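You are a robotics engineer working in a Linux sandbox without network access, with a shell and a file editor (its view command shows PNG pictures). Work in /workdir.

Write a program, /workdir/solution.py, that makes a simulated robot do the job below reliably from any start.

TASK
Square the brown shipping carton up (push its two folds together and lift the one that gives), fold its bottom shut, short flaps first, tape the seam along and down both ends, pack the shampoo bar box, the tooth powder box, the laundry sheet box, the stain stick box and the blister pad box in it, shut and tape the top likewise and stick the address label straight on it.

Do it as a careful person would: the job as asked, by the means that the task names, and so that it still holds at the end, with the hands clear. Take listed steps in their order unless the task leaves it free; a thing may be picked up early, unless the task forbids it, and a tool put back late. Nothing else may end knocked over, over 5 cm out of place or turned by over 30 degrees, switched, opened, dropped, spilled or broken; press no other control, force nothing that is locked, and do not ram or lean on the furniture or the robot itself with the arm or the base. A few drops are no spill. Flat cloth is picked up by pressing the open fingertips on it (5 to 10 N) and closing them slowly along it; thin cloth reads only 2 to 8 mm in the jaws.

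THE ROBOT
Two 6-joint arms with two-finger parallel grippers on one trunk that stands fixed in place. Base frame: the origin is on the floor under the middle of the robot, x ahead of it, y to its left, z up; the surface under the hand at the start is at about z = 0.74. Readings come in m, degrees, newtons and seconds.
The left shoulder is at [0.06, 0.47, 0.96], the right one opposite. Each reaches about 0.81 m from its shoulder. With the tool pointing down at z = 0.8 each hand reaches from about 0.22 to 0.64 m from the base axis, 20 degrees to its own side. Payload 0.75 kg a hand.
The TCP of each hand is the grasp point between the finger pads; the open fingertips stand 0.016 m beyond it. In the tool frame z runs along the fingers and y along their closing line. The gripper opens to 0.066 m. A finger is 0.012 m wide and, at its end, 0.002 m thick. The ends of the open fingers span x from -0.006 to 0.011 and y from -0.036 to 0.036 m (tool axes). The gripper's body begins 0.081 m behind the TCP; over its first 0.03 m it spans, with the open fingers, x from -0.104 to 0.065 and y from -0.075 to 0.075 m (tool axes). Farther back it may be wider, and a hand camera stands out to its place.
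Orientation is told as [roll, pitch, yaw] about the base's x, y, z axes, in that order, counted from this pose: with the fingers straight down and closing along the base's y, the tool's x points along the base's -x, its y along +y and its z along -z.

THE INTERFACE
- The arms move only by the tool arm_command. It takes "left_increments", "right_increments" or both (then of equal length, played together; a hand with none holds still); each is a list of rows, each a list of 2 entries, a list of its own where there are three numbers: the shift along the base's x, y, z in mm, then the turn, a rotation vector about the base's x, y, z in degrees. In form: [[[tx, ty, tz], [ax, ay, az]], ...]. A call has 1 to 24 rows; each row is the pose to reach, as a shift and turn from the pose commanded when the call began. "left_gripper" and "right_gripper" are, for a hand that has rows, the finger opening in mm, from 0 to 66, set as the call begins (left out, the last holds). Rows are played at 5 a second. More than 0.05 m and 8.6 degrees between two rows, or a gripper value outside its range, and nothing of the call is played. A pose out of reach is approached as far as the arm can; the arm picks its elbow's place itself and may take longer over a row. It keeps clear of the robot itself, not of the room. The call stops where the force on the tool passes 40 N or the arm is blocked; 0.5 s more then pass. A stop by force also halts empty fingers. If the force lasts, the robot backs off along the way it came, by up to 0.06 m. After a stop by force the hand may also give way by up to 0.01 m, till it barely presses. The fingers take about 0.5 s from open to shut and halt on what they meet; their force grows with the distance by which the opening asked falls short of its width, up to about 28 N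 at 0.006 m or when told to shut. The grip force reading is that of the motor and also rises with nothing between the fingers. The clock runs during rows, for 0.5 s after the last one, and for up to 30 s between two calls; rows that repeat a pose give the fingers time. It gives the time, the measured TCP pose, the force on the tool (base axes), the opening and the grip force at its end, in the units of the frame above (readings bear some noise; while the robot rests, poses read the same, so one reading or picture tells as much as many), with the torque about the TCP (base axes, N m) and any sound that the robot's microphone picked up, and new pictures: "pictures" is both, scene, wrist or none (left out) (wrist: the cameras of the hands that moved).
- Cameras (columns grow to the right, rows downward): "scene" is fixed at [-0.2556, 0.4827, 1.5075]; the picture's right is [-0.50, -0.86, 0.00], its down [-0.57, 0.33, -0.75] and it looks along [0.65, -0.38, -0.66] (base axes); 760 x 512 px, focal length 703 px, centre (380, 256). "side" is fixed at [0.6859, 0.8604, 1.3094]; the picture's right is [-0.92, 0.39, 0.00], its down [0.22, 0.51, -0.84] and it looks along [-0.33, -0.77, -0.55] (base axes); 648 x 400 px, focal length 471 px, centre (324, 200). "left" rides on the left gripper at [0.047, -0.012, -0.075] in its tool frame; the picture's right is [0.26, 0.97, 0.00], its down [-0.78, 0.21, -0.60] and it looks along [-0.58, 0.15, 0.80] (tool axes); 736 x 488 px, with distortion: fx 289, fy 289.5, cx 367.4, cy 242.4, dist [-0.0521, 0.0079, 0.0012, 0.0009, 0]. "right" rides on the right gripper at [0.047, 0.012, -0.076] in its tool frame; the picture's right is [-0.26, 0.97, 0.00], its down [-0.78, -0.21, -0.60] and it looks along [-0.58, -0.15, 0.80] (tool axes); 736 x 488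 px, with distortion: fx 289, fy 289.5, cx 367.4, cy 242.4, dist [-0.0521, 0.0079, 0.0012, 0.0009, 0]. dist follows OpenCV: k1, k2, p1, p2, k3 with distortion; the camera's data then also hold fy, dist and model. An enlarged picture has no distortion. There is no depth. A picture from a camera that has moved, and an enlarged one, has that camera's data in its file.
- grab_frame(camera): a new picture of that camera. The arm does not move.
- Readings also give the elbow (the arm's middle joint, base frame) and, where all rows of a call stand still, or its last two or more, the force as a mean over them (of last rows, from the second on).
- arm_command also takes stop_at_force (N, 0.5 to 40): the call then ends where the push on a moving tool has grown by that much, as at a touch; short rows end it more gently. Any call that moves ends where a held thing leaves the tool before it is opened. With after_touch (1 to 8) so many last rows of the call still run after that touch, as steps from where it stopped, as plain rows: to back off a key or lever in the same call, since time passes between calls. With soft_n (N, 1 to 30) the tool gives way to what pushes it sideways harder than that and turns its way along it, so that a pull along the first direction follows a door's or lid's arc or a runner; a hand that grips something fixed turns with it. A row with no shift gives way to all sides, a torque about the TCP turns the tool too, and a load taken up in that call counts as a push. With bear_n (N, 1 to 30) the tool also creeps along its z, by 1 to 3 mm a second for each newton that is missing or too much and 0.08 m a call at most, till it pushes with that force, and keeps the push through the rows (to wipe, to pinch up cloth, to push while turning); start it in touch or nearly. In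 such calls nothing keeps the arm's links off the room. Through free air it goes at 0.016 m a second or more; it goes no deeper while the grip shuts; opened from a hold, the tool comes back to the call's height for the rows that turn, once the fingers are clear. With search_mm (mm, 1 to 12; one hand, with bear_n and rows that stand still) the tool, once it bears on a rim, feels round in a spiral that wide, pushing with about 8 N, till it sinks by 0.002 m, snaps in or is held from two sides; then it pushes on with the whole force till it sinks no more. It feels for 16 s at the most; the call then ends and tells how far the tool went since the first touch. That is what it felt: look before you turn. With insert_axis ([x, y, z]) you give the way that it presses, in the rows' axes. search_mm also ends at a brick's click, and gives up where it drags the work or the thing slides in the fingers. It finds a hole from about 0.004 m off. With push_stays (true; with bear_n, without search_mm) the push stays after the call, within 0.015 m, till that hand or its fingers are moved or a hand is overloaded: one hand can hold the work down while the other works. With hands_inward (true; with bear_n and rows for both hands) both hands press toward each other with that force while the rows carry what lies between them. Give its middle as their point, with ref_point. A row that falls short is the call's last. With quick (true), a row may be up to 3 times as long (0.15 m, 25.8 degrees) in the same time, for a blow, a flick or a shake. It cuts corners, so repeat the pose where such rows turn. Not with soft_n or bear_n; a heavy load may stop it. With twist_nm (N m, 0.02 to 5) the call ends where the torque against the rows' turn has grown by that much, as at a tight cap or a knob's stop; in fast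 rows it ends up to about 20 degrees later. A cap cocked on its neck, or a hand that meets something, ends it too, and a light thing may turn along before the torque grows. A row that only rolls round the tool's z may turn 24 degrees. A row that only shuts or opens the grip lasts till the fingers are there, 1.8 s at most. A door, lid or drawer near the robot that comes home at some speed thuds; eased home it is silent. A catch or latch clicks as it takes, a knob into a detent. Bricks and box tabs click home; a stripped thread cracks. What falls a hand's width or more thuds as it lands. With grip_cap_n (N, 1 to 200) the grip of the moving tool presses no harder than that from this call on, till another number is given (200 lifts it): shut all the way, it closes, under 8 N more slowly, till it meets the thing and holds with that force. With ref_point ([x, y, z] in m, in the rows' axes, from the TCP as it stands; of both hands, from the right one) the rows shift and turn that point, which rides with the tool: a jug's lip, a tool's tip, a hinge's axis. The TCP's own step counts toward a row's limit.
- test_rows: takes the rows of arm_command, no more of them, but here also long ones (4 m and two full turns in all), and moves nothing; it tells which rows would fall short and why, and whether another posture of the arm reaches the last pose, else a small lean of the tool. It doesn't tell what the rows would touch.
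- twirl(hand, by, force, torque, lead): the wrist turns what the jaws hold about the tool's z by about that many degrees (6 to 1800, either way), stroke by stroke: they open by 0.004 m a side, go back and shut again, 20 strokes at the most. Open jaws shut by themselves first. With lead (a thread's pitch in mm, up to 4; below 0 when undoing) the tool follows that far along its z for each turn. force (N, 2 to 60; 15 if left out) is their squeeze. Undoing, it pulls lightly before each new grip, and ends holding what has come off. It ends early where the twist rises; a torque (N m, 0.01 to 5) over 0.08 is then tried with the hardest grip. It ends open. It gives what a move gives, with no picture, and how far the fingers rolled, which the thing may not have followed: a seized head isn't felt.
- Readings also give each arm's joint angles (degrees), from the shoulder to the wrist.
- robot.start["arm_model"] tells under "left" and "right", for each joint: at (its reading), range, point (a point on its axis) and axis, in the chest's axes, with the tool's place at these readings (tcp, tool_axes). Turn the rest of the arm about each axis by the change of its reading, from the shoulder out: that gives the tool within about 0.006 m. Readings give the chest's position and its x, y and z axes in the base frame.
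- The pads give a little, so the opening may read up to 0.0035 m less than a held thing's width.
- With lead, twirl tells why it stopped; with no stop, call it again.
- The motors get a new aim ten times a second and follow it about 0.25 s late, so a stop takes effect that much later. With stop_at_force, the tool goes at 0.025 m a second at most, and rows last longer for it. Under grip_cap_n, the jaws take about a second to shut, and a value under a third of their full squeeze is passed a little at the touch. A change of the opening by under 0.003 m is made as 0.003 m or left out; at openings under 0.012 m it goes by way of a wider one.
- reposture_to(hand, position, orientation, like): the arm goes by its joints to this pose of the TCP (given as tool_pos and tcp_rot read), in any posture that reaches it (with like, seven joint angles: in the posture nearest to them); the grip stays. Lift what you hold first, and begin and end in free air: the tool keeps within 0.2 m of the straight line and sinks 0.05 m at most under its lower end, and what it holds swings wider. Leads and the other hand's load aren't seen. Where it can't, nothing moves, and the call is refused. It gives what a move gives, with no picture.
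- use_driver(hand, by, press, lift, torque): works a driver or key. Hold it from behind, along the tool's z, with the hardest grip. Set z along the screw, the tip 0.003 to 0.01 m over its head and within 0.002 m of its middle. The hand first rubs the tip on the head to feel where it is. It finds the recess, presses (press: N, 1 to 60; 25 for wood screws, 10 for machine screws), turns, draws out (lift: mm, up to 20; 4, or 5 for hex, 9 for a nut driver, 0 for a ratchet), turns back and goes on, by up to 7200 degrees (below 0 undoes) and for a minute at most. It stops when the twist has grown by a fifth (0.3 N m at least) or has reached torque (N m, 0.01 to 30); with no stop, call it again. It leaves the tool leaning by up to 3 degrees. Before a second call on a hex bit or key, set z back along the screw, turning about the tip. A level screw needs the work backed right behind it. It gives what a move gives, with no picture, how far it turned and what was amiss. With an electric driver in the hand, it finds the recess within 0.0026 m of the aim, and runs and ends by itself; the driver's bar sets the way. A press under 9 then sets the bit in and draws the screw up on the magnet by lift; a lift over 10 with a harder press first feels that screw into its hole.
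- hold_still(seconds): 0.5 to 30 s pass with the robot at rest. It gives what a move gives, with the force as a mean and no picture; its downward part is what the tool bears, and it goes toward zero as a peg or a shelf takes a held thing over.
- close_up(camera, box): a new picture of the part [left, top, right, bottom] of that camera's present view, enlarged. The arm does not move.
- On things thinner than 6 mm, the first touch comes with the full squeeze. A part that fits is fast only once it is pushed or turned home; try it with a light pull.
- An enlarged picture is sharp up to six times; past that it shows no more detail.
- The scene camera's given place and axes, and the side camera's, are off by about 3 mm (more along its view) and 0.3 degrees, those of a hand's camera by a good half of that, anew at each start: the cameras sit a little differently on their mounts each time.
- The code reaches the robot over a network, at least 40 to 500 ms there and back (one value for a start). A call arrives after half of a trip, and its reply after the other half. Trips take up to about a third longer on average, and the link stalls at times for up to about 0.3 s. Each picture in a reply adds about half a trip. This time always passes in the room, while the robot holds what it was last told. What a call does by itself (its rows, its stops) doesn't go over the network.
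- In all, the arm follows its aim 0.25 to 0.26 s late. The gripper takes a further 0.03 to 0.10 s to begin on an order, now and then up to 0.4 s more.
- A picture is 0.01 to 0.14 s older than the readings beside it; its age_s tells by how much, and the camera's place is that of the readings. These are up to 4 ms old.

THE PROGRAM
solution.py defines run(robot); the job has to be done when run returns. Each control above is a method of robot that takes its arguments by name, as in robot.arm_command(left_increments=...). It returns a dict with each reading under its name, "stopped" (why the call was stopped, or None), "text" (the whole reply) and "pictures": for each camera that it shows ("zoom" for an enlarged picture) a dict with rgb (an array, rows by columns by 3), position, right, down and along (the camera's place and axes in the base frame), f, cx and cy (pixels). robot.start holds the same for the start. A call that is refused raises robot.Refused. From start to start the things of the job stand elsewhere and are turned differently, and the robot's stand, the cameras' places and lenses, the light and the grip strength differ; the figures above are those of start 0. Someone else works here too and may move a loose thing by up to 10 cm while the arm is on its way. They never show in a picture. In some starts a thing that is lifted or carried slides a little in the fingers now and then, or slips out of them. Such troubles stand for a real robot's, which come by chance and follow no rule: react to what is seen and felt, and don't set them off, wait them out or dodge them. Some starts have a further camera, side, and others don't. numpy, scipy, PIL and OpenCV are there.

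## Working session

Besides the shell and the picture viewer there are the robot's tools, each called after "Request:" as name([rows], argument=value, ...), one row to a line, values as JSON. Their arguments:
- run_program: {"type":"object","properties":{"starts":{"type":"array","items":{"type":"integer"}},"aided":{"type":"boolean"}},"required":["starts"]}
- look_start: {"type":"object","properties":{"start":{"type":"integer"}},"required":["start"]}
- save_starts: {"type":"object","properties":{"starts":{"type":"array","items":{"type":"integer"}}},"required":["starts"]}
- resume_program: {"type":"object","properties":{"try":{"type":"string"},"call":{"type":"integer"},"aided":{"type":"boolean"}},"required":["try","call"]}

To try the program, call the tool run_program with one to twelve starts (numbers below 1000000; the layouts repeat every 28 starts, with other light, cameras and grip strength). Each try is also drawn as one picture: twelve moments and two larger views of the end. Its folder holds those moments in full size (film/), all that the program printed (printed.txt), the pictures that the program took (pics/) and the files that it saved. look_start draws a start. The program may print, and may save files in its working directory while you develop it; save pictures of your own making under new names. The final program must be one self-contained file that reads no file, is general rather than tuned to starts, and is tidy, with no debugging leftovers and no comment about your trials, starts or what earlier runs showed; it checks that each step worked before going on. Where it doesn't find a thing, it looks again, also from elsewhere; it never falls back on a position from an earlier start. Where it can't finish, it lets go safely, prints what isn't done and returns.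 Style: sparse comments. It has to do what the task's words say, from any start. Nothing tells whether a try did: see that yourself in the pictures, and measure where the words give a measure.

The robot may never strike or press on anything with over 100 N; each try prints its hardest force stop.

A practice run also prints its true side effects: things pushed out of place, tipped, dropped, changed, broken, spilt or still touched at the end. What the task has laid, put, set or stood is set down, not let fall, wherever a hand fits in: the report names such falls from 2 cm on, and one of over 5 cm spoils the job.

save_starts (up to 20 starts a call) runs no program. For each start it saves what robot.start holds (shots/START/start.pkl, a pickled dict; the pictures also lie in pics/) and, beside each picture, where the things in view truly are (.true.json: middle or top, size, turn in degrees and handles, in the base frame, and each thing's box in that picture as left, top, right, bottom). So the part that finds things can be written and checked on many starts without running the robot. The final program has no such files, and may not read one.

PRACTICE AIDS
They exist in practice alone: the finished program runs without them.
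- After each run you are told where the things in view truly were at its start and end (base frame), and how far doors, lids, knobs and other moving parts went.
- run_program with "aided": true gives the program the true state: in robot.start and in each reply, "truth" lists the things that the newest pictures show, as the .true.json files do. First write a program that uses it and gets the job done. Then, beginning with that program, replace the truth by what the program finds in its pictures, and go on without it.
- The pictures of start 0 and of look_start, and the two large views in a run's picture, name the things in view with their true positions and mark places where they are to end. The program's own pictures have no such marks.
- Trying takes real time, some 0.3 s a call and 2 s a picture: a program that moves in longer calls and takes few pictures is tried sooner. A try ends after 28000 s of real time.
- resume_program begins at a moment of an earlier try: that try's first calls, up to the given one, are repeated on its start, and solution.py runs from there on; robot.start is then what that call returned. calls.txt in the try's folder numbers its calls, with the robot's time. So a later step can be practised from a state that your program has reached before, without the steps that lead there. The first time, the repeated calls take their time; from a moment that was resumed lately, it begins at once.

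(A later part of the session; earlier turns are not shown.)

```bash
cd /workdir; cat src/i_square.py src/j_fold.py src/k_tape.py
```

```text
def hand(azimuth, dip, roll=0.0):
    """Tool axes for fingers pointing that way. Roll 0: jaws level, camera mount up; 180: mount down."""
    z = toward(azimuth, dip)
    return rot(z, roll) @ aim(z, toward(azimuth + 90))


def tip_at(p, R, x=0.0025, y=0.0):
    return Pose(p - R @ vec(x, y, 0.016), R)


class Squaring(Job):
    def square(self, flat, over=135):
        left, right = self.left, self.right
        e, yaw, jaws = flat.R[:, 0], heading(flat.R[:, 0]), 0.022
        left.point, right.point = vec(0.0075, 0, 0.016), vec(0.0025, -jaws / 2, 0.016)
        stop = lambda p, dip=66: tip_at(p, hand(yaw, dip, 180), 0.0075)
        hook = lambda p, dip=76: tip_at(p, hand(yaw + 180, dip, 90), 0.0025, -jaws / 2)
        arc = lambda angle: SHORT * (sincos(angle)[1] * e + sincos(angle)[0] * Z)
        heel, toe = flat @ vec(-LONG / 2, 0, 0.0041), flat @ vec(LONG / 2 + SHORT, 0, 0.002)
        self.swing(stop(heel - 0.012 * e + 0.09 * Z), hook(toe + 0.006 * e + 0.09 * Z), grip={"left": 60, "right": 1000 * jaws})
        self.move(stop(heel - 0.012 * e + 0.012 * Z), hook(toe + 0.006 * e + 0.018 * Z), speed=0.1)
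        self.settle(left, right, within=0.002, tries=1)
        self.feel(left, right, first=0.012, reach=0.03)
        heel[2], toe[2] = left.tip[2], right.tip[2] + 0.0066
        log('touch', r1([heel[2] - TABLE - 0.0041, toe[2] - TABLE - 0.0086], 1000))
        for rise, force in ((0, 13), (-0.001, 16), (0.001, 16)):
            self.move(stop(heel - 0.012 * e + 0.0015 * Z), hook(toe + 0.006 * e + rise * Z), speed=0.04)
            self.settle(right, within=0.0007, tries=1)
            self.move(stop(heel + 0.0005 * Z), hook(toe + rise * Z), speed=0.02)
            self.move(push={"left": 7 * e - 2 * Z, "right": -7 * e})
            log('heights', r1([left.tip[2] - heel[2] + 0.0041, right.tip[2] - toe[2] + 0.0086], 1000))
            span = (right.tip - left.tip) @ e
            self.move(right=hook(toe + arc(10) - arc(2)), speed=0.04, push={"left": force * e - 2 * Z, "right": -force * e})
            self.move(right=hook(toe + arc(21) - arc(2)), speed=0.05, push={"left": 8 * e - 2 * Z, "right": -8 * e})
            shrunk = span - (right.tip - left.tip) @ e
            log('shrunk', r1(shrunk, 1000))
            if 0.007 < shrunk < 0.02 or self.mock:
                break
            self.move(right=hook(toe + 0.002 * Z), speed=0.06, push={"left": 2 * e, "right": -2 * e})
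            self.move(push={"left": 0, "right": 0})
        else:
            raise Trouble("the carton did not open")
        shift = ((left.tip - heel) @ e) * e
        heel, pivot = heel + shift + 0.0007 * Z, toe + shift - arc(2)
        slid = lambda angle: min(0.13, (arc(21) - arc(angle)) @ e) * e
        for angles, force in ((np.linspace(21, 45, 5), 4), (np.linspace(45, 84, 7), 3)):
            line = unit(pivot + arc(angles[-1]) - heel)
            self.move([stop(heel + slid(t), np.interp(t, [50, 84], [66, 58])) for t in angles[1:]],
                      [hook(pivot + slid(t) + arc(t), np.interp(t, [21, 84], [76, 70])) for t in angles[1:]],
                      speed=0.07, push={"left": force * e, "right": -force * line})
        angle = np.degrees(np.arccos((SHORT + (right.tip - left.tip) @ e - span) / SHORT))
        log('angle', r1(angle))
        self.move(push={"right": -2 * e})
        self.feel(right, first=0.003, reach=0.015)
        depth = -right.lag[2]
        pivot = right.tip - arc(angle) - 0.006 * Z
        self.move([left.goal], [hook(pivot + arc(angle), 70)], speed=0.03)
        away = left.goal.moved(-0.02 * e + 0.003 * Z)
        self.move(away, speed=0.04, push={"left": 0})
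        self.move(away.moved(-0.22 * away.R[:, 2]))
        for t0, t1 in ((angle, 100), (100, 115), (115, over)):
            self.move(right=[hook(pivot + arc(t), 70) for t in np.linspace(t0, t1, 5)[1:]], speed=0.06)
        self.move(right=[hook(pivot + arc(t) * (1 + (over - t) / 500), 70) for t in np.linspace(over, 95, 7)[1:]], speed=0.06, push={"right": 0})
        self.move(right=right.goal.moved(0.03 * Z + 0.03 * e))

    def stand(self, tube, place):
        """Pinch the lying tube by its upper flap, hang it up and set it on its top flaps."""
        arm = self.right
        arm.point = vec(0, 0, 0)
        grasp = Pose(vec(0, CARD / 2, FLAP - 0.016), rot(Y, 30) @ aim(-Z, -Y))
        held = lambda carton, bend: carton.flap(BACK, -bend) @ grasp
        start, end = held(tube, 18), held(place, 0)
        back = 0.05 * tube.pose.R[:, 2]
        self.move(right=arm.goal.moved(0.07 * Z))
        self.swing(right=start.moved(back + 0.11 * Z), grip={"right": 55})
        self.move(right=[start.moved(back - 0.016 * Z), start.moved(-0.016 * Z)], speed=0.12)
        self.move(right=start, grip={"right": 0}, speed=0.03, rest=3)
        leg = place.flap(FRONT, 0, -1) @ vec(0, 0, FLAP)
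        tilted = lambda angle, bend: held(place, bend).turned(place.pose.R[:, 0], angle, leg)
        hung = tilted(22, 16).moved(0.015 * Z)
        path = [start.blend(hung, s).moved(0.05 * np.sin(np.pi * s) ** 0.5 * Z) for s in np.linspace(0.02, 1, 12)]
        self.move(right=[start.moved(0.02 * Z)] + path, speed=0.12, turn=25)
        self.move(right=[tilted(22, 16), tilted(11, 8), end.moved(-0.001 * Z)], speed=0.06)
        self.move(grip={"right": 40}, rest=2)
        self.move(right=arm.goal.moved(0.05 * Z - 0.03 * Y))
def on_short_flaps(carton, angle, out=0.0, up=0.0):
    """Each hand's lower pad against a short flap."""
    return [tip_at(carton.flap(k, angle) @ vec(0, CARD + out, 0.062) + up * Z, hand(heading(-carton.hinge(k).R[:, 1]), 62, 90), y=-0.016)
            for k in (LEFT, RIGHT)]


def across_corners(carton, roll, jaws, up=(0, 0), along=0.085):
    """Each hand's jaws round one end of a long flap, the lower finger lying on the short flap."""
    return [carton.hinge(k) @ tip_at(vec(-along, -0.05, h - 0.004), hand(0, 30, roll + flip), y=side * jaws / 2)
            for k, flip, side, h in zip((BACK, FRONT), (180, 0), (1, -1), np.zeros(2) + up)]


def on_long_flaps(carton, back, front, out=0.0, up=0.0):
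    return [tip_at(carton.flap(k, angle) @ vec(-0.012, CARD + out + 0.005 * sincos(angle)[1], 0.066) + up * Z, hand(carton.yaw + turn, 47, 180))
            for k, angle, turn in ((BACK, back, -8), (FRONT, front, 168))]


def astride_seam(carton, along, up=0.0):
    return tip_at(carton.pose @ vec(along, 0, HALF_LONG + CARD + up), hand(carton.yaw, 47, 180), -0.0025)


class Folding(Squaring):
    def both(self, poses, **options):
        for _ in range(3):
            if self.move(*zip(*poses), **options) or "left the tool" not in self.stopped:
                break
            poses = poses[-1:]
        return not self.stopped

    def fold_short(self, tube):
        for arm in self.arms.values():
            arm.point = vec(0.0025, 0, 0.016)
        at = lambda angle, **where: on_short_flaps(Carton(tube.pose, np.interp(angle, [15, 60], [tube.corner, 88])), angle, **where)
        self.swing(*at(0, out=0.016, up=0.06), grip={"left": 32, "right": 32})
        self.move(*at(0, out=0.016), speed=0.08)
        self.both([at(angle) for angle in (0, 15, 30, 45, 60)], speed=0.04, tag='short 60')
        self.both([at(angle) for angle in (80, 100, 112)], speed=0.06, rest=3, tag='short 115')
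        self.both([at(90), at(60), at(60, up=0.09)], speed=0.1, tag='off')

    def break_long(self, carton):
        """Hold the short flaps down and bend the long flaps in over their edges."""
        at = lambda *key: across_corners(carton, *key)
        both = lambda value: dict.fromkeys(HANDS, value)
        self.left.point, self.right.point = vec(0.0025, 0.033, 0.016), vec(0.0025, -0.033, 0.016)
        self.swing(*at(10, 0.066, 0.1), grip=both(66))
        self.settle(self.left, self.right, within=0.002, tries=1)
        self.both([at(10, 0.066, 0.04), at(10, 0.066, 0.01)], speed=0.08, tag='down')
        self.move(*at(22, 0.066, -0.004), push=both(-14 * Z), speed=0.03, tag='press')
        up = vec(*[arm.tip[2] for arm in self.arms.values()]) - carton.pose.p[2] - HALF_SHORT
        log('up', r1(up, 1000))
        self.both([at(roll, 0.066, up) for roll in (22, 35, 50)], turn=25, tag='roll 50')
        self.both([at(roll, 0.066, up) for roll in (60, 72)], turn=25, tag='roll 72')
        self.both([at(roll, 0.066, up) for roll in (84, 96)], turn=25, tag='roll 96')
        for jaws in (56, 46):
            self.move(*at(96, jaws / 1000, up), grip=both(jaws), rest=4, tag='jaws')
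        self.move(*at(80, 0.066, up + 0.004), grip=both(66), push=both(0), tag='back')
        self.both([at(70, 0.066, up + 0.008, 0.1), at(70, 0.066, up + 0.02, 0.14), at(70, 0.066, 0.06, 0.175)], speed=0.08, tag='out')

    def shut_long(self, carton):
        """Push the long flaps down. The left hand stays on the seam."""
        at = lambda *angles, **where: on_long_flaps(carton, *angles, **where)
        self.left.point = self.right.point = vec(0.0025, 0, 0.016)
        self.swing(*at(32, 32, out=0.018, up=0.05), grip={"left": 0, "right": 0})
        self.move(*at(32, 32, out=0.018), speed=0.1)
        self.both([at(*key) for key in ((32, 32), (45, 45))], speed=0.05, tag='long 32')
        self.both([at(*key) for key in ((60, 60),)], speed=0.05, tag='long 60')
        self.both([at(angle, angle) for angle in (78, 93)], speed=0.05, tag='long 93')
        self.left.point = vec(-0.0025, 0, 0.016)
        self.move([astride_seam(carton, *key) for key in ((-0.04, 0.006), (-0.08, 0.006), (-0.08, 0))], grip={"left": 50}, speed=0.05, tag='astride')
        self.move(push={"left": -16 * Z})
        self.move(right=self.right.goal.moved(0.08 * Z + 0.04 * carton.pose.R[:, 0]), tag='hold')
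ROLLER = vec(0.1415, -0.0505, 0)


def gun_at(roller, azimuth, pitch):
    """The gun upright, its roller at that place, drawn toward the azimuth with its handle raised by the pitch."""
    way = toward(azimuth)
    side = np.cross(Z, way)
    R = rot(side, 90 - pitch) @ np.column_stack([-Z, -way, side])
    return Pose(roller - R @ ROLLER, R)


def gun_grasp(dip):
    return Pose(vec(-0.075, -0.019, -0.003), aim(toward(0, dip), Y))


def gun_in_hand(nod=0.0):
    """The gun as it hangs in the jaws, pressed round by `nod` degrees."""
    hung = gun_grasp(28).inv().moved(vec(-0.008, 0.001, 0.001))
    return hung @ Pose(vec(0, 0, 0)).turned(Z, nod, vec(-0.06, -0.019, 0))


def round_corners(carton, corner, turn, out=0.0, up=0.0):
    """Each hand's jaws astride an upright edge, with the carton turned about its middle."""
    poses = []
    for side in (1, -1):
        spin = rot(Z, turn) @ carton.pose.R
        way = side * spin @ unit(vec(*corner, 0))
        p = carton.pose.p + side * spin @ vec(corner[0] * (LONG / 2 + CARD), corner[1] * (SHORT / 2 + CARD), 0)
        fingers = toward(-50 * side, 77)
        poses.append(tip_at(p + (out - 0.011) * way + (HALF_LONG - 0.018 + up) * Z, aim(fingers, side * np.cross(Z, way) * -side)))
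    return poses


class Taping(Folding):
    def over_gun(self, grasp):
        """Joint angles just over the grasp and high over it. The wrist may have to pass through straight in between."""
        chain = self.right.chain
        high = chain.solve(grasp.moved(0.3 * Z))[0]
        options = []
        for near in (vec(0, 0, 0, 0, -30, 0), vec(0, 0, 0, 90, 30, -90), vec(0, 0, 0, -90, 30, 90)):
            q, margin = chain.solve(grasp, near)
            q = chain.solve(grasp.moved(0.035 * Z), q)[0]
            q = chain.solve(grasp.moved(0.07 * Z), q)[0]
            options.append((margin < 5, np.abs(q - high).sum(), q.tolist()))
        return np.array(min(options)[2]), high

    def take_gun(self, gun):
        arm = self.right
        grasp = gun @ gun_grasp(44)
        low, high = self.over_gun(grasp)
        self.swing(right=high, grip={"right": 60})
        self.swing(right=low, speed=0.12)
        self.move(right=grasp.moved(0.03 * Z))
        self.settle(arm, tries=1)
        self.move(right=grasp, speed=0.05)
        self.move(grip={"right": 0}, rest=3)
        held = gun_in_hand()
        arm.load, arm.point = [(-3.4 * Z, held @ vec(0.02, 0, 0))], held @ ROLLER
        self.move(right=grasp.moved(0.07 * Z), speed=0.06, tag='lift')
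        self.swing(right=high, speed=0.12)

    def carry_gun(self, pose):
        """Turn the gun about its middle on the way, so that it sweeps little room."""
        middle = Pose(gun_in_hand().p)
        start, end = self.right.goal @ middle, pose @ middle
        self.move(right=[start.blend(end, s).moved(0.04 * np.sin(np.pi * s) * Z) @ middle.inv() for s in np.linspace(0, 1, 13)[1:]])

    def put_gun(self, gun):
        arm = self.right
        grasp = gun @ Pose(vec(0, 0, 0)).turned(Z, 4.5, vec(-0.06, -0.019, 0)) @ gun_grasp(44)
        low, high = self.over_gun(grasp)
        self.carry_gun(arm.chain.forward(high))
        self.swing(right=low, speed=0.12)
        self.move(right=grasp.moved(0.04 * Z), speed=0.04, tag='nose')
        arm.load = []
        self.move(right=grasp.moved(0.002 * Z), speed=0.04, tag='down')
        self.move(grip={"right": 60}, rest=2)
        self.move(right=grasp.moved(0.07 * Z), tag='off')
        self.swing(right=high, speed=0.12)

    def draw_tape(self, carton):
        """Lay a strip from the middle of the seam to its right end and down the wall."""
        arm, way = self.right, carton.pose.R[:, 0]
        top = carton.pose @ vec(0, 0, HALF_LONG + CARD)
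        at = lambda along, up, pitch, nod: gun_at(top + along * way + up * Z, carton.yaw, pitch) @ gun_in_hand(nod).inv()
        self.carry_gun(at(0.08, 0.09, 32, 8))
        self.move(right=[at(0.0, 0.08, 32, 8), at(-0.035, 0.055, 32, 8)])
        self.settle(arm, within=0.002, tries=1); self.t_roller(carton)
        arm.point = gun_in_hand(8) @ ROLLER
        self.move(right=at(-0.035, 0.012, 32, 8), push={"right": -8 * Z}, speed=0.03, rest=1, tag='press'); self.t_roller(carton)
        self.move(right=[at(0.08, 0.012, 29, 8), at(0.108, 0.012, 27, 8)], speed=0.04, tag='draw'); self.t_roller(carton)
        arm.point = gun_in_hand(-4.5) @ ROLLER
        self.move(right=at(0.165, -0.028, 39, -4.5), push={"right": 0}, speed=0.03, tag='off'); self.t_roller(carton)
        self.move(right=[at(0.16, -0.016, 14, -4.5), at(0.136, -0.014, 14, -4.5)], speed=0.05, tag='wall'); self.t_roller(carton)
        self.move(push={"right": -7 * way}, rest=2, tag='press'); self.t_roller(carton)
        self.move(right=at(0.136, -0.038, 14, -4.5), speed=0.025, tag='down'); self.t_roller(carton)
        self.move(right=at(0.136, -0.064, 14, -4.5), speed=0.025, tag='down'); self.t_roller(carton)
        self.move(right=at(0.155, -0.064, 14, -4.5), push={"right": 0}, speed=0.04)
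        self.move(right=at(0.18, 0.06, 42, -4.5), speed=0.08, tag='snap'); self.t_roller(carton)

    def turn_about(self, carton):
        """Turn the carton half round, caught by two opposite edges."""
        for corner, turn in (((-1, -1), -88), ((1, -1), -100)):
            at = lambda *a, **k: round_corners(carton, corner, *a, **k)
            for arm in self.arms.values():
                arm.point = vec(0.0025, 0, 0.016)
            self.swing(*at(0, out=0.012, up=0.07), grip={"left": 56, "right": 56})
            self.both([at(0, out=0.012), at(0)], speed=0.06, tag='cage')
            self.both([at(t) for t in np.linspace(0, turn, 9)[1:]], speed=0.08, tag='turn')
            self.both([at(turn, out=0.012), at(turn, out=0.012, up=0.07)], speed=0.1)
            carton = self.t_carton(Carton(carton.pose.turned(Z, turn)))
        return Carton(carton.pose.turned(Z, 180))

    def hold_seam(self, carton):
        self.left.point = vec(-0.0025, 0, 0.016)
        self.swing(astride_seam(carton, -0.08, 0.05), grip={"left": 56})
        self.move(astride_seam(carton, -0.08), speed=0.06)
        self.move(push={"left": -20 * Z})

    def leave_seam(self):
        self.move(push={"left": 0})
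        self.move(self.left.goal.moved(0.08 * Z))

    def roll_over(self, start, end, spot, dip):
        """Squeeze the carton's ends between the fingertips and roll it on by a quarter turn. They grip only when nearly square to the card."""
        def at(pose, out=0.0, up=0.0):
            return [(pose @ tip_at(vec(side * (LONG / 2 + CARD + out), 0.049, spot), hand(90 + 90 * side, dip, 180))).moved(up * Z) for side in (-1, 1)]

        def aloft(s):
            pose = start.blend(end, s)
            corners = pose @ np.array([(0, y * (SHORT / 2 + CARD), z) for y in (-1, 1) for z in (HALF_LONG + CARD, -HALF)])
            return pose.moved((TABLE + 0.022 - corners[:, 2].min()) * Z)

        squeeze = lambda pose, force: {"left": force * pose.R[:, 0], "right": -force * pose.R[:, 0]}
        for arm in self.arms.values():
            arm.point = vec(0.0025, 0, 0.016)
        self.swing(*at(start, 0.025, 0.03), grip={"left": 42, "right": 42})
        self.move(*at(start, 0.015))
        self.settle(self.left, self.right, tries=1)
        self.move(*at(start), speed=0.03, tag='touch')
        self.move(push=squeeze(start, 8), tag='squeeze')
        self.both([at(aloft(0))], speed=0.04, tag='lift'); self.t_carton(Carton(aloft(0)))
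        self.both([at(aloft(s)) for s in np.linspace(0, 1, 10)[1:]], speed=0.08, turn=30, push=squeeze(end, 8), tag='roll'); self.t_carton(Carton(aloft(1)))
        self.snap('scene', end.p, 0.25)
        self.both([at(end)], speed=0.03, tag='down')
        self.move(push=squeeze(end, 0))
        self.both([at(end, 0.018), at(end, 0.025, 0.03)], speed=0.08, tag='off')

    def flip(self, carton, place):
        way = place.R[:, 0]
        lying = Pose(vec(*place.p[:2] - 0.03 * place.R[:2, 1], TABLE + SHORT / 2 + CARD), rot(way, 90) @ place.R)
        self.roll_over(carton.pose, lying, 0.028, 6)
        self.roll_over(self.t_carton(Carton(lying)).pose, place.turned(way, 180), -0.058, -11)
        return self.t_carton(Carton(place))
```

```bash
cd /workdir; cat src/l_pack.py exp/dev.py
```

```text
SIZES = {"shampoo bar": (0.07, 0.05, 0.034), "tooth powder": (0.07, 0.045, 0.036), "laundry sheet": (0.1, 0.052, 0.03),
         "stain stick": (0.095, 0.034, 0.032), "blister pad": (0.08, 0.048, 0.026)}


def grid(*axes):
    return np.stack(np.meshgrid(*axes, indexing="ij"), -1).reshape(-1, len(axes))


BODY = np.vstack([grid((-0.02, 0.02), np.linspace(-0.075, 0.075, 5), (-0.081, -0.12)), grid((-0.104, -0.06), (-0.021, 0.021), (-0.081, -0.13)),
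                  grid([0.065], (-0.022, 0.022), (-0.072, -0.1)), grid((-0.033, 0.033), (-0.033, 0.033), (-0.16, -0.21))])


def fingers(jaws):
    return np.array([(x, side * (jaws / 2 + y), z) for side in (-1, 1) for x in (-0.006, 0.008) for y, z in ((0.002, 0.016), (0.007, -0.005), (0.012, -0.03))])


class Block:
    """An upright cuboid."""

    def __init__(self, pose, size):
        self.pose, self.size, self.yaw = pose, np.array(size, float), heading(pose.R[:, 0])

    def distance(self, points):
        d = np.abs(self.pose.inv() @ points) - self.size / 2
        return np.linalg.norm(np.maximum(d, 0), axis=-1) + np.minimum(d.max(-1), 0)

    def corners(self):
        return self.pose @ (grid(*[(-0.5, 0.5)] * 3) * self.size)


PLATFORM = Block(Pose([-0.2, 0, 0.44]), (0.76, 1.6, 0.8))


def room(arm, pose, jaws, blocks):
    """How far the hand and forearm stay from the blocks (m), and the joints from their limits (degrees)."""
    q, margin = arm.chain.solve(pose)
    if margin < 0:
        return 0, margin
    joints = arm.chain.links(q)[0]
    forearm = np.linspace(joints[4], joints[2], 6)
    points = pose @ np.vstack([BODY, fingers(jaws)])
    gaps = [min(b.distance(points).min(), b.distance(forearm).min() - 0.04) for b in blocks + [PLATFORM]]
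    return min(points[:len(BODY), 2].min() - TABLE, *gaps), min(margin, q[4] - 6)


def box_grip(box, pitch, shift=0.0, yaw=0.0, roll=0.0):
    """The hand in the box's frame, leaning toward its x, and the opening; None if the jaws cannot hold it so."""
    R = rot(Z, yaw) @ rot(X, roll) @ hand(0, 90 - pitch)
    top = box.size[2] / 2
    low = (fingers(0.066) @ R.T)[:, 2].min()
    pose = Pose(vec(-shift, 0, max(0.005 - 0.0001 * abs(roll) - top, top - 0.026) - low), R)
    sides = grid(np.linspace(-0.5, 0.5, 26), (-0.5, 0.5), np.linspace(-0.5, 0.5, 13)) * box.size
    seen = pose.inv() @ sides
    caught = (np.abs(seen[:, 0] - 0.001) < 0.008) & (seen[:, 2] < 0.016)
    deep = sides[caught & (sides[:, 2] < top - 0.007), 1]
    if len(deep) and deep.min() < 0 < deep.max() and np.ptp(seen[caught, 1]) < 0.057:
        y = seen[caught, 1]
        return pose @ Pose(vec(0, (y.min() + y.max()) / 2, 0)), min(np.ptp(y) + 0.022, 0.066)


def best_grip(arm, box, blocks, pitches, shifts=(0, -0.014, 0.014), skews=((0, 0),)):
    """The roomiest way to take a box: the box as it will be held, the hand in its frame and the opening."""
    best = -np.inf, None
    for yaw, roll in skews:
        for pitch in pitches:
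            for shift in shifts:
                worth = -0.1 * abs(pitch - pitches[0]) - 100 * abs(shift - shifts[0]) - 0.12 * abs(yaw) - 0.2 * abs(roll)
                grip = worth + 10 > best[0] and box_grip(box, pitch, shift, yaw, roll)
                for held in (box.pose, box.pose.turned(Z, 180)) if grip else ():
                    gap, margin = room(arm, held @ grip[0], grip[1], blocks)
                    score = worth + min(1000 * gap - 2, margin - 3, 10)
                    if gap > 0.002 and margin > 3 and score > best[0]:
                        best = score, (Block(held, box.size), *grip)
    return best[1]


SKEWS = [(yaw, roll) for roll in (0, 12, -12, 22, -22) for yaw in (0, 12, -12, 24, -24)]
STOWAGE = (("shampoo bar", (23, 18), (0.012, 0.018), 1, 20), ("tooth powder", (31, 26), (0.005, 0.015), 1, -20),
           ("blister pad", (-3, -8, 2), (-0.016, -0.023), -1, 20), ("stain stick", (0, -6, 4), (-0.018, -0.028), -1, -20),
           ("laundry sheet", (14, 8, 20, 28), (0, 0.012, -0.012), 0, 0))


def stowed(carton, box, grip, end, roll):
    """Where the hand sets a box down in the carton: in a corner, leaning by `roll`, or across the others."""
    pose = Pose(vec(0, 0, 0), rot(X, roll) if end else rot(Z, 22))
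    body = pose @ grip @ BODY
    low, high = body.min(0), body.max(0)
    along = np.clip(end * (0.105 - box.size[0] / 2 - 0.005 * (end > 0)), -0.108 - low[0], 0.108 - high[0])
    floor = -0.045 if end else -0.01
    return carton.pose @ pose.moved(vec(along, -(low[1] + high[1]) / 2, floor - Block(pose, box.size).corners()[:, 2].min())) @ grip


class Packing(Taping):
    def pick(self, arm, box, grip, jaws, height):
        """Take a box and lift it till the hand is at that height."""
        grasp = box.pose @ grip
        near = grasp.moved(-0.04 * grasp.R[:, 2] + 0.005 * Z)
        high = near.moved((height - near.p[2]) * Z)
        arm.point = vec(0, 0, 0)
        self.swing(**{arm.name: high}, grip={arm.name: 1000 * jaws})
        self.move(**{arm.name: near})
        self.settle(arm, within=0.0015, tries=1)
        self.move(**{arm.name: grasp}, speed=0.06, tag='at box')
        self.move(grip={arm.name: 0}, rest=4, grip_cap_n=9, tag='shut')
        arm.load = [(-0.7 * Z, vec(0, 0, 0))]
        self.move(**{arm.name: [grasp.moved(0.03 * Z), high]}, tag='lifted')

    def set_down(self, arm, pose, jaws):
        self.move(**{arm.name: pose.moved(0.012 * Z)}, speed=0.1)
        self.settle(arm, within=0.002, tries=1)
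        self.move(**{arm.name: pose}, speed=0.04, tag='set')
        arm.load = []
        self.move(grip={arm.name: 1000 * jaws}, rest=2, tag='open')

    def stow(self, carton, box, grip, jaws, end, roll):
        arm = self.left
        inside = stowed(carton, box, grip, end, roll)
        way, side = carton.pose.R[:, 0], carton.pose.R[:, 1]
        mouth = inside.moved((0.865 - inside.p[2]) * Z - 0.003 * np.sign(roll) * side)
        for lean in range(0, 25, 4):
            over = mouth.moved(0.115 * Z).turned(side, -lean).moved(-0.0012 * lean * way * (end > 0))
            if arm.chain.solve(over)[1] > 12:
                break
        self.swing(over)
        self.move(mouth, speed=0.1, tag='mouth')
        self.move(inside.moved(0.04 * Z), speed=0.06, tag='in')
        self.set_down(arm, inside, min(jaws, box.size[1] + 0.013))
        self.move([inside.moved(0.04 * Z), mouth, over], speed=0.12, tag='out')

    def nudge(self, box):
        """Push the far end of a box outward, so that it comes to point at the left shoulder."""
        arm = self.left
        out = heading(box.pose.p - arm.chain.shoulder)
        skew = wrap(box.yaw - out, 180)
        pose, side = Pose(box.pose.p, rot(Z, out + skew)), np.sign(skew)
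        length, width = box.size[:2]
        touch = lambda back: pose @ vec(length / 2 - 0.014, side * (width / 2 + back), 0.012 - box.size[2] / 2)
        at = lambda p: tip_at(p, hand(out, 45), -0.0025)
        pivot = pose @ vec(-length / 2, 0, 0)
        arm.point = vec(0, 0, 0.016)
        self.swing(at(touch(0.02) + 0.09 * Z), grip={"left": 0})
        self.move(at(touch(0.02)), speed=0.08)
        self.move([at(pivot + rot(Z, -side * a) @ (touch(0) - pivot)) for a in np.linspace(0, 42, 7)], speed=0.04, tag='nudge')
        self.move(arm.goal.moved(-0.12 * arm.goal.R[:, 2]))

    def parking(self, arm, held, grip, jaws, blocks):
        """A free place for a box, handy for the left hand."""
        shoulder, spots = self.left.chain.shoulder, []
        for x, y in grid(np.arange(self.edge + 0.06, 0.6, 0.025), np.arange(-0.2, 0.58, 0.025)):
            out = vec(x, y, held.pose.p[2]) - shoulder
            for turn in (0, 45, -45, 90, -90):
                pose = Pose(shoulder + out, rot(Z, heading(vec(x, y, 0) - arm.chain.shoulder) + turn))
                rim = pose @ (grid((-0.5, 0, 0.5), (-0.5, 0.5), [-0.4]) * held.size)
                gap = min(b.distance(rim).min() for b in blocks)
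                if gap > 0.02:
                    spots.append((min(gap, 0.05) - 0.2 * abs(norm(out[:2]) - 0.44) - 0.0001 * abs(turn), pose))
        for _, pose in sorted(spots, key=lambda s: -s[0]):
            gap, margin = room(arm, pose @ grip, jaws, blocks)
            if gap > 0.008 and margin > 14:
                return pose
        raise Trouble("there is no room to put a box aside")

    def shift_box(self, name, boxes, blocks, height):
        box, others = boxes[name], blocks + [b for k, b in boxes.items() if k != name]
        for arm in (self.left, self.right):
            way = best_grip(arm, box, others, range(0, 51, 10), (0, 0.014, 0.028), SKEWS)
            if way:
                held, grip, jaws = way
                there = self.parking(arm, held, grip, jaws, others) @ grip
                log('shift', name, arm.name, r1(there.p, 1000)); self.t_moved(name, there @ grip.inv())
                self.pick(arm, held, grip, jaws, height)
                self.swing(**{arm.name: there.moved((height - there.p[2]) * Z)})
                self.set_down(arm, there, jaws)
                self.move(**{arm.name: [there.moved(-0.04 * there.R[:, 2]), there.moved((height - there.p[2]) * Z)]})
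                return
        self.nudge(box)

    def pack(self, carton):
        left = dict.fromkeys(SIZES)
        for name, *how, end, roll in STOWAGE:
            for _ in range(4):
                carton, boxes = self.t_carton(carton), {k: b for k, b in self.t_boxes().items() if k in left}
                walls = Block(carton.pose.moved(0.043 * Z), (0.25, 0.18, 0.19))
                way = best_grip(self.left, boxes[name], [walls] + [b for k, b in boxes.items() if k != name], *how)
                if way:
                    break
                self.shift_box(name, boxes, [walls, Block(carton.pose, (0.48, 1, 0.01))], 0.9)
            self.pick(self.left, *way, 0.98)
            self.stow(carton, *way, end, roll)
            self.robot.grab_frame(camera='left'); self.t_boxes(carton)
            del left[name]


class Top(Packing): pass
import json, pickle, time
T0 = time.time()
LOG = open('log.txt', 'w')
def log(*a):
    print(*a, file=LOG, flush=True)
np.set_printoptions(precision=4, suppress=True, linewidth=200)
def r1(v, k=1): return np.round(np.array(v) * k, 1).tolist()
LAYOUTS = {0: [-0.26, 0.48, 1.51], 1: [0.11, 1.27, 2.07], 2: [-0.04, 0.58, 1.73], 3: [0.04, 1.01, 1.65], 4: [0.13, 0.43, 1.66], 5: [0.12, 1.05, 1.7], 6: [0.34, 0.76, 1.49], 7: [-0.44, -0.71, 1.77], 8: [0.35, -0.58, 1.67], 9: [0.5, 0.89, 1.54], 10: [0.86, 1.16, 1.67], 11: [0.75, 0.91, 1.9], 12: [0.16, 0.5, 1.71], 13: [0.32, 0.78, 1.42], 14: [0.24, 0.76, 1.47], 15: [0.21, 0.94, 1.38], 16: [-0.01, 1.51, 1.87], 17: [0.19, 0.57, 1.73], 18: [0.08, -0.73, 1.54], 19: [0.33, -0.48, 1.72], 20: [0.14, 0.85, 1.39], 21: [-0.03, 1.41, 1.94], 22: [0.17, -0.74, 1.52], 23: [-0.56, -0.65, 1.73], 24: [-0.14, -0.66, 1.67], 25: [0.82, -0.57, 1.59], 26: [0.02, 0.6, 1.63], 27: [0.31, 1.0, 1.43]}
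CAL = {12: ([1.2, -3.0, 0.0], -0.1, [[-0.6, -0.5, -0.2, 2.9, -1.1, -0.7], [1.3, 0.6, -0.1, -2.7, -0.6, 4.5]]), 15: ([-10.7, 8.2, 0.0], 0.7, [[-0.2, -0.5, 0.3, -2.6, 3.0, -1.8], [0.6, -0.9, 0.3, 1.3, -1.1, 0.7]]), 23: ([-2.0, -0.9, 0.0], -0.5, [[0.1, -0.3, -0.1, 0.8, -0.3, -2.1], [1.5, -0.7, 0.2, -4.6, 0.0, 1.8]]), 9: ([-3.6, -2.6, 0.0], -0.5, [[-0.6, -0.9, 0.4, 3.3, -0.3, 0.8], [1.4, -0.6, 0.3, -4.6, 0.4, -1.4]]), 2: ([1.7, 0.7, 0.0], -0.4, [[-1.0, -0.4, 0.3, 3.1, -1.9, 1.7], [1.5, -0.4, -0.2, -3.4, -0.8, 2.0]]), 22: ([1.8, 2.6, 0.0], -0.3, [[1.1, -0.3, 0.1, -2.8, -1.7, 1.7], [-0.0, -0.5, -0.4, 0.9, -0.8, 5.3]]), 26: ([-2.5, -5.7, 0.0], -0.0, [[-0.2, -0.5, -0.4, 3.2, -0.8, 1.6], [-0.9, -0.9, 0.5, 1.4, 1.1, -0.3]]), 5: ([-0.6, -1.4, 0.0], -0.4, [[-0.3, -0.4, -0.2, 2.4, -0.8, 1.9], [-2.1, -1.1, 0.3, 5.0, 0.8, 2.2]]), 21: ([-5.8, 4.7, 0.0], 0.4, [[0.6, -0.6, 0.5, -3.5, 0.8, 2.1], [0.2, -1.2, 0.8, 1.0, -1.5, 1.6]])}
class Spy:
    def __init__(s, robot): s.r = robot; s.start = robot.start; s.Refused = robot.Refused; s.n = 0; s.truth = {}; s.last = robot.start; s.rec = []; s.note(robot.start)
    def note(s, r):
        for t in r.get('truth') or []: s.truth[t['name'].replace('brown shipping carton', 'C').strip()] = t
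        if 'left_tool_pos' in r: s.last = r
    def __getattr__(s, name):
        def f(**k):
            r = getattr(s.r, name)(**k); s.n += 1; s.note(r)
            s.rec.append((name, k, {a: b for a, b in r.items() if a not in ('pictures', 'text')}))
            return r
        return f
class Dev(Top):
    def __init__(s, robot):
        s.mock = getattr(robot, 'mock', False) is True
        super().__init__(Spy(robot)); s.truth = s.robot.truth; s.states = {}; s.keep = {}; s.err = (vec(0, 0, 0), 0)
        s.base = 0
        if len(s.fixed) < 2:
            for cam in ('scene', 'side'): s.fixed[cam] = View(s.robot.grab_frame(camera=cam)['pictures'][cam])
    def show(s, tag='', hands=HANDS):
        r = s.robot.last
        out = '[%d] %s t=%.1f rt=%.0f %s' % (s.robot.n, tag, r['t'], time.time() - T0, r.get('stopped') or '')
        for h in hands:
            a = s.arms[h]; p = a.pose
            out += ' | %s %s d=%s r=%s F=%s w=%.1f q=%s' % (h[0], np.round(p.p * 1000).astype(int).tolist(), r1(-a.lag, 1000), r1(rotvec(p.R @ a.goal.R.T)), np.round(r[h + '_ft_force']).astype(int).tolist(), a.width * 1000, np.round(a.q).astype(int).tolist())
        out += ' # ' + s.state()
        extra = [l for l in r['text'].split('\n') if l and not l.startswith(('left_', 'right_', 'chest', 't:', 'stop', 'truth')) and 'joints allow' not in l]
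        if extra: out += ' || ' + ' | '.join(extra)[:200]
        log(out.replace(', ', ' '))
        s.states[s.robot.n] = s.freeze()
    def move(s, left=None, right=None, tag='', **k):
        ok = super().move(left, right, **k)
        s.show(tag, [h for h, p in zip(HANDS, (left, right)) if p is not None or h in (k.get('grip') or {}) or h in (k.get('push') or {})])
        return ok
    def reposture(s, arm, *a, **k):
        super().reposture(arm, *a, **k); s.show('reposture', [arm.name])
    def snap(s, cam='scene', at=None, half=0.25):
        if at is None or cam not in s.fixed: r = s.robot.grab_frame(camera=cam)
        else:
            v = s.fixed[cam]; u, w = v.project(at); hh = v.f[0] * half / norm(v.pose.p - at); hw = hh * v.size[0] / v.size[1]
            r = s.robot.close_up(camera=cam, box=[int(max(0, u - hw)), int(max(0, w - hh)), int(min(v.size[0], u + hw)), int(min(v.size[1], w + hh))])
        log('[%d] picture' % s.robot.n, cam)
    def state(s):
        T = s.truth
        out = ' '.join('%s=%s' % (''.join(w[0] for w in k.split()[1:]), t['now']) for k, t in sorted(T.items()) if k.startswith('C ') and 'now' in t and k not in ('C back wall', 'C right wall') and abs(t['now']) > 0.45)
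        if 'C' in T: t = T['C']; out += ' C=%s/%d/%d' % (np.round(np.array(t['centre']) * 1000).astype(int).tolist(), t['yaw'], t.get('tilt', 0))
        return out
    @property
    def theta(s): return s.truth['C left wall']['now']
    def true_flat(s):
        th = s.truth
        if 'C' in th: t = th['C']; return Pose([*t['centre'][:2], 0.74], rot(Z, t['yaw']))
        t = th['C left wall']; R = rot(Z, heading(t['axis']) + 90); return Pose(vec(*t['centre'][:2], 0.74) + 0.035 * R[:, 0], R)
    def cal(s):
        F0 = s.true_flat()
        if s.mock:
            globals()['calibrate'] = lambda v, f: (f, 1, 0)
        F, ok, doubt = s.calibrate(F0)
        log('cal', r1(F.p - F0.p, 1000), r1(heading(F.R[:, 0]) - heading(F0.R[:, 0])), round(ok, 2), [r1(a.offset) for a in s.arms.values()])
        return F
    def cached(s, n):
        dp, dy, offs = CAL[n]
        for a, o in zip(s.arms.values(), offs): a.offset = vec(*o); a.let_be()
        s.left.drift[1], s.right.drift[1] = 0.13, 0.38
        s.err = (vec(*dp) / 1000, dy)
        return s.flat()
    def flat(s):
        F = s.true_flat()
        return F.moved(s.err[0]).turned(Z, s.err[1])
    def done(s):
        pickle.dump(s.robot.rec, open('rec.pkl', 'wb')); pickle.dump(s.states, open('states.pkl', 'wb'))
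    def freeze(s):
        def plain(v):
            if isinstance(v, Pose): return ('Pose', v.p.tolist(), v.R.tolist())
            if isinstance(v, np.ndarray): return ('arr', v.tolist())
            if isinstance(v, dict): return {k: plain(x) for k, x in v.items()}
            if isinstance(v, (list, tuple)): return [plain(x) for x in v]
            return v.item() if isinstance(v, np.generic) else v
        arms = {h: {k: v for k, v in vars(a).items() if k not in ('chain', 'told', 'q', 'width', 'force')} for h, a in s.arms.items()}
        return plain(dict(arms=arms, keep=s.keep, n=s.robot.n, truth=s.truth))
    def thaw(s, state):
        def back(v):
            if isinstance(v, tuple): return Pose(v[1], v[2]) if v[0] == 'Pose' else np.array(v[1])
            if isinstance(v, dict): return {k: back(x) for k, x in v.items()}
            return [back(x) for x in v] if isinstance(v, list) else v
        state = back(state)
        for h, a in s.arms.items(): vars(a).update(state['arms'][h])
        s.keep, s.robot.n = state['keep'], state['n'] + s.robot.n
        for k, v in state['truth'].items(): s.truth.setdefault(k, v)
    def seen(s):
        s.fresh = {}
        for cam in s.fixed:
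            r = s.robot.grab_frame(camera=cam)
            for t in r.get('truth') or []:
                if 'carton' in t['name']: s.fresh[t['name'].replace('brown shipping carton', 'C').strip()] = t
    def t_carton(s, guess):
        """Fit the carton's true pose to the parts in view; give it in the frame nearest to the guess."""
        if s.mock: return guess
        s.seen(); T = s.fresh; names = ['front', 'right', 'back', 'left']
        th = next((t['now'] if 'back' not in k else 180 - t['now'] for k, t in T.items() if k.endswith('wall')), s.theta)
        best = None
        for S in (np.eye(3), rot(Z, 180), rot(X, 180), rot(Y, 180)):
            def make(x): return Carton(Pose(guess.pose.p + x[:3], from_rotvec(x[3:]) @ guess.pose.R @ S), th)
            def res(x):
                c, out = make(x), []
                for k, n in enumerate(names):
                    t = T.get('C' if k == 0 else 'C %s wall' % n)
                    if t: out += list(c.hinge(k) @ vec(0, CARD / 2, -(HALF_SHORT if k % 2 else HALF_LONG)) - t['centre'])
                    for end, w in ((1, 'bottom'), (-1, 'top')):
                        t = T.get('C %s %s flap' % (n, w))
                        if t: out += list(c.flap(k, t['now'], end) @ vec(0, CARD / 2, FLAP / 2) - t['centre'])
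                return np.r_[out, x[3:] * 1e-4]
            f = least_squares(res, np.zeros(6), x_scale=[.001] * 3 + [1] * 3, max_nfev=8)
            if best is None or f.cost < best[0].cost: best = f, make(f.x), S
        f, c, S = best
        c = Carton(Pose(c.pose.p, c.pose.R @ S), th if S[2, 2] > 0 else 180 - th)
        log('carton', r1(c.pose.p, 1000), 'yaw', r1(heading(c.pose.R[:, 0])), 'z', np.round(c.pose.R[:, 2], 2), 'th', th, 'parts', len(T), 'res', r1(np.abs(f.fun).max(), 1000), s.state())
        c.pose = c.pose.moved(s.err[0])
        return c
    def t_held(s, guess):
        """The gun's pose in the hand, from the truth."""
        g = s.truth.get('red tape gun')
        if s.mock or not g: return guess
        P = s.right.pose; c = P.inv() @ (np.array(g['centre']) + s.err[0]); a = P.R.T @ unit(np.array(g['centre']) - g['handles'][0])
        dip, side = np.degrees(np.arctan2(-a[0], a[2])), np.degrees(np.arcsin(a[1])) - 9.9
        R = aim(toward(0, dip), Y).T @ rot(Z, side)
        log('held', r1(c, 1000), 'dip %.1f side %.1f w %.1f' % (dip, side, s.right.width * 1000), s.robot.last['right_ft_torque'])
        return Pose(c, R)
    def t_roller(s, c):
        if s.mock: return
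        G = s.right.pose @ s.t_held(None); L = c.pose.inv() @ G; r = L @ ROLLER - (HALF_LONG + CARD) * Z
        log('   roller', r1(r, 1000), 'pitch %.1f yaw %.1f tilt %.1f' % (np.degrees(np.arctan2(-L.R[2, 0], -L.R[0, 0])), np.degrees(np.arcsin(-L.R[0, 2])), np.degrees(np.arcsin(L.R[2, 2]))))
    edge = 0.29
    def t_moved(s, name, pose):
        if s.mock: s.robot.r.start['truth'] = [dict(t, centre=pose.p.tolist(), yaw=heading(pose.R[:, 0])) if t['name'] == name + ' box' else t for t in s.robot.r.start['truth']]
    def t_boxes(s, c=None):
        if not s.mock and c is None: s.seen()
        out = {k: Block(Pose(np.array(t['centre']) + s.err[0], rot(Z, t['yaw'])), SIZES[k]) for k in SIZES for t in [s.truth.get(k + ' box')] if t}
        log('boxes', *['%s%s/%d/%d' % (k[:2], np.round(1000 * (c.pose.inv() @ b.pose.p if c else b.pose.p)).astype(int).tolist(), wrap(b.yaw - (c.yaw if c else 0), 180), s.truth[k + ' box'].get('tilt', 0)) for k, b in out.items() if not c or norm(b.pose.p - c.pose.p) < 0.16])
        return out
def layout(robot):
    p = robot.start['pictures']['scene']['position']
    return min(LAYOUTS, key=lambda k: norm(np.array(p) - LAYOUTS[k]))

def gun_truth(d):
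    if d.mock: return Pose([0.574,-0.251,0.769],rot(Z,8))
    d.robot.grab_frame(camera='right'); t=d.truth['red tape gun']; log('gun',t['centre'],t['yaw'],t['tilt'])
    return Pose([*t['centre'][:2],0.769],rot(Z,t['yaw'])).moved(d.err[0])
def resumed(robot):
    d=Dev(robot); n=min(LAYOUTS,key=lambda k:norm(d.fixed['scene'].pose.p-LAYOUTS[k]))
    d.err=(vec(*CAL[n][0])/1000,0)
    if not d.mock: d.thaw(STATES[n])
    return d
import os
MY=float(os.environ.get('MY',0))
```

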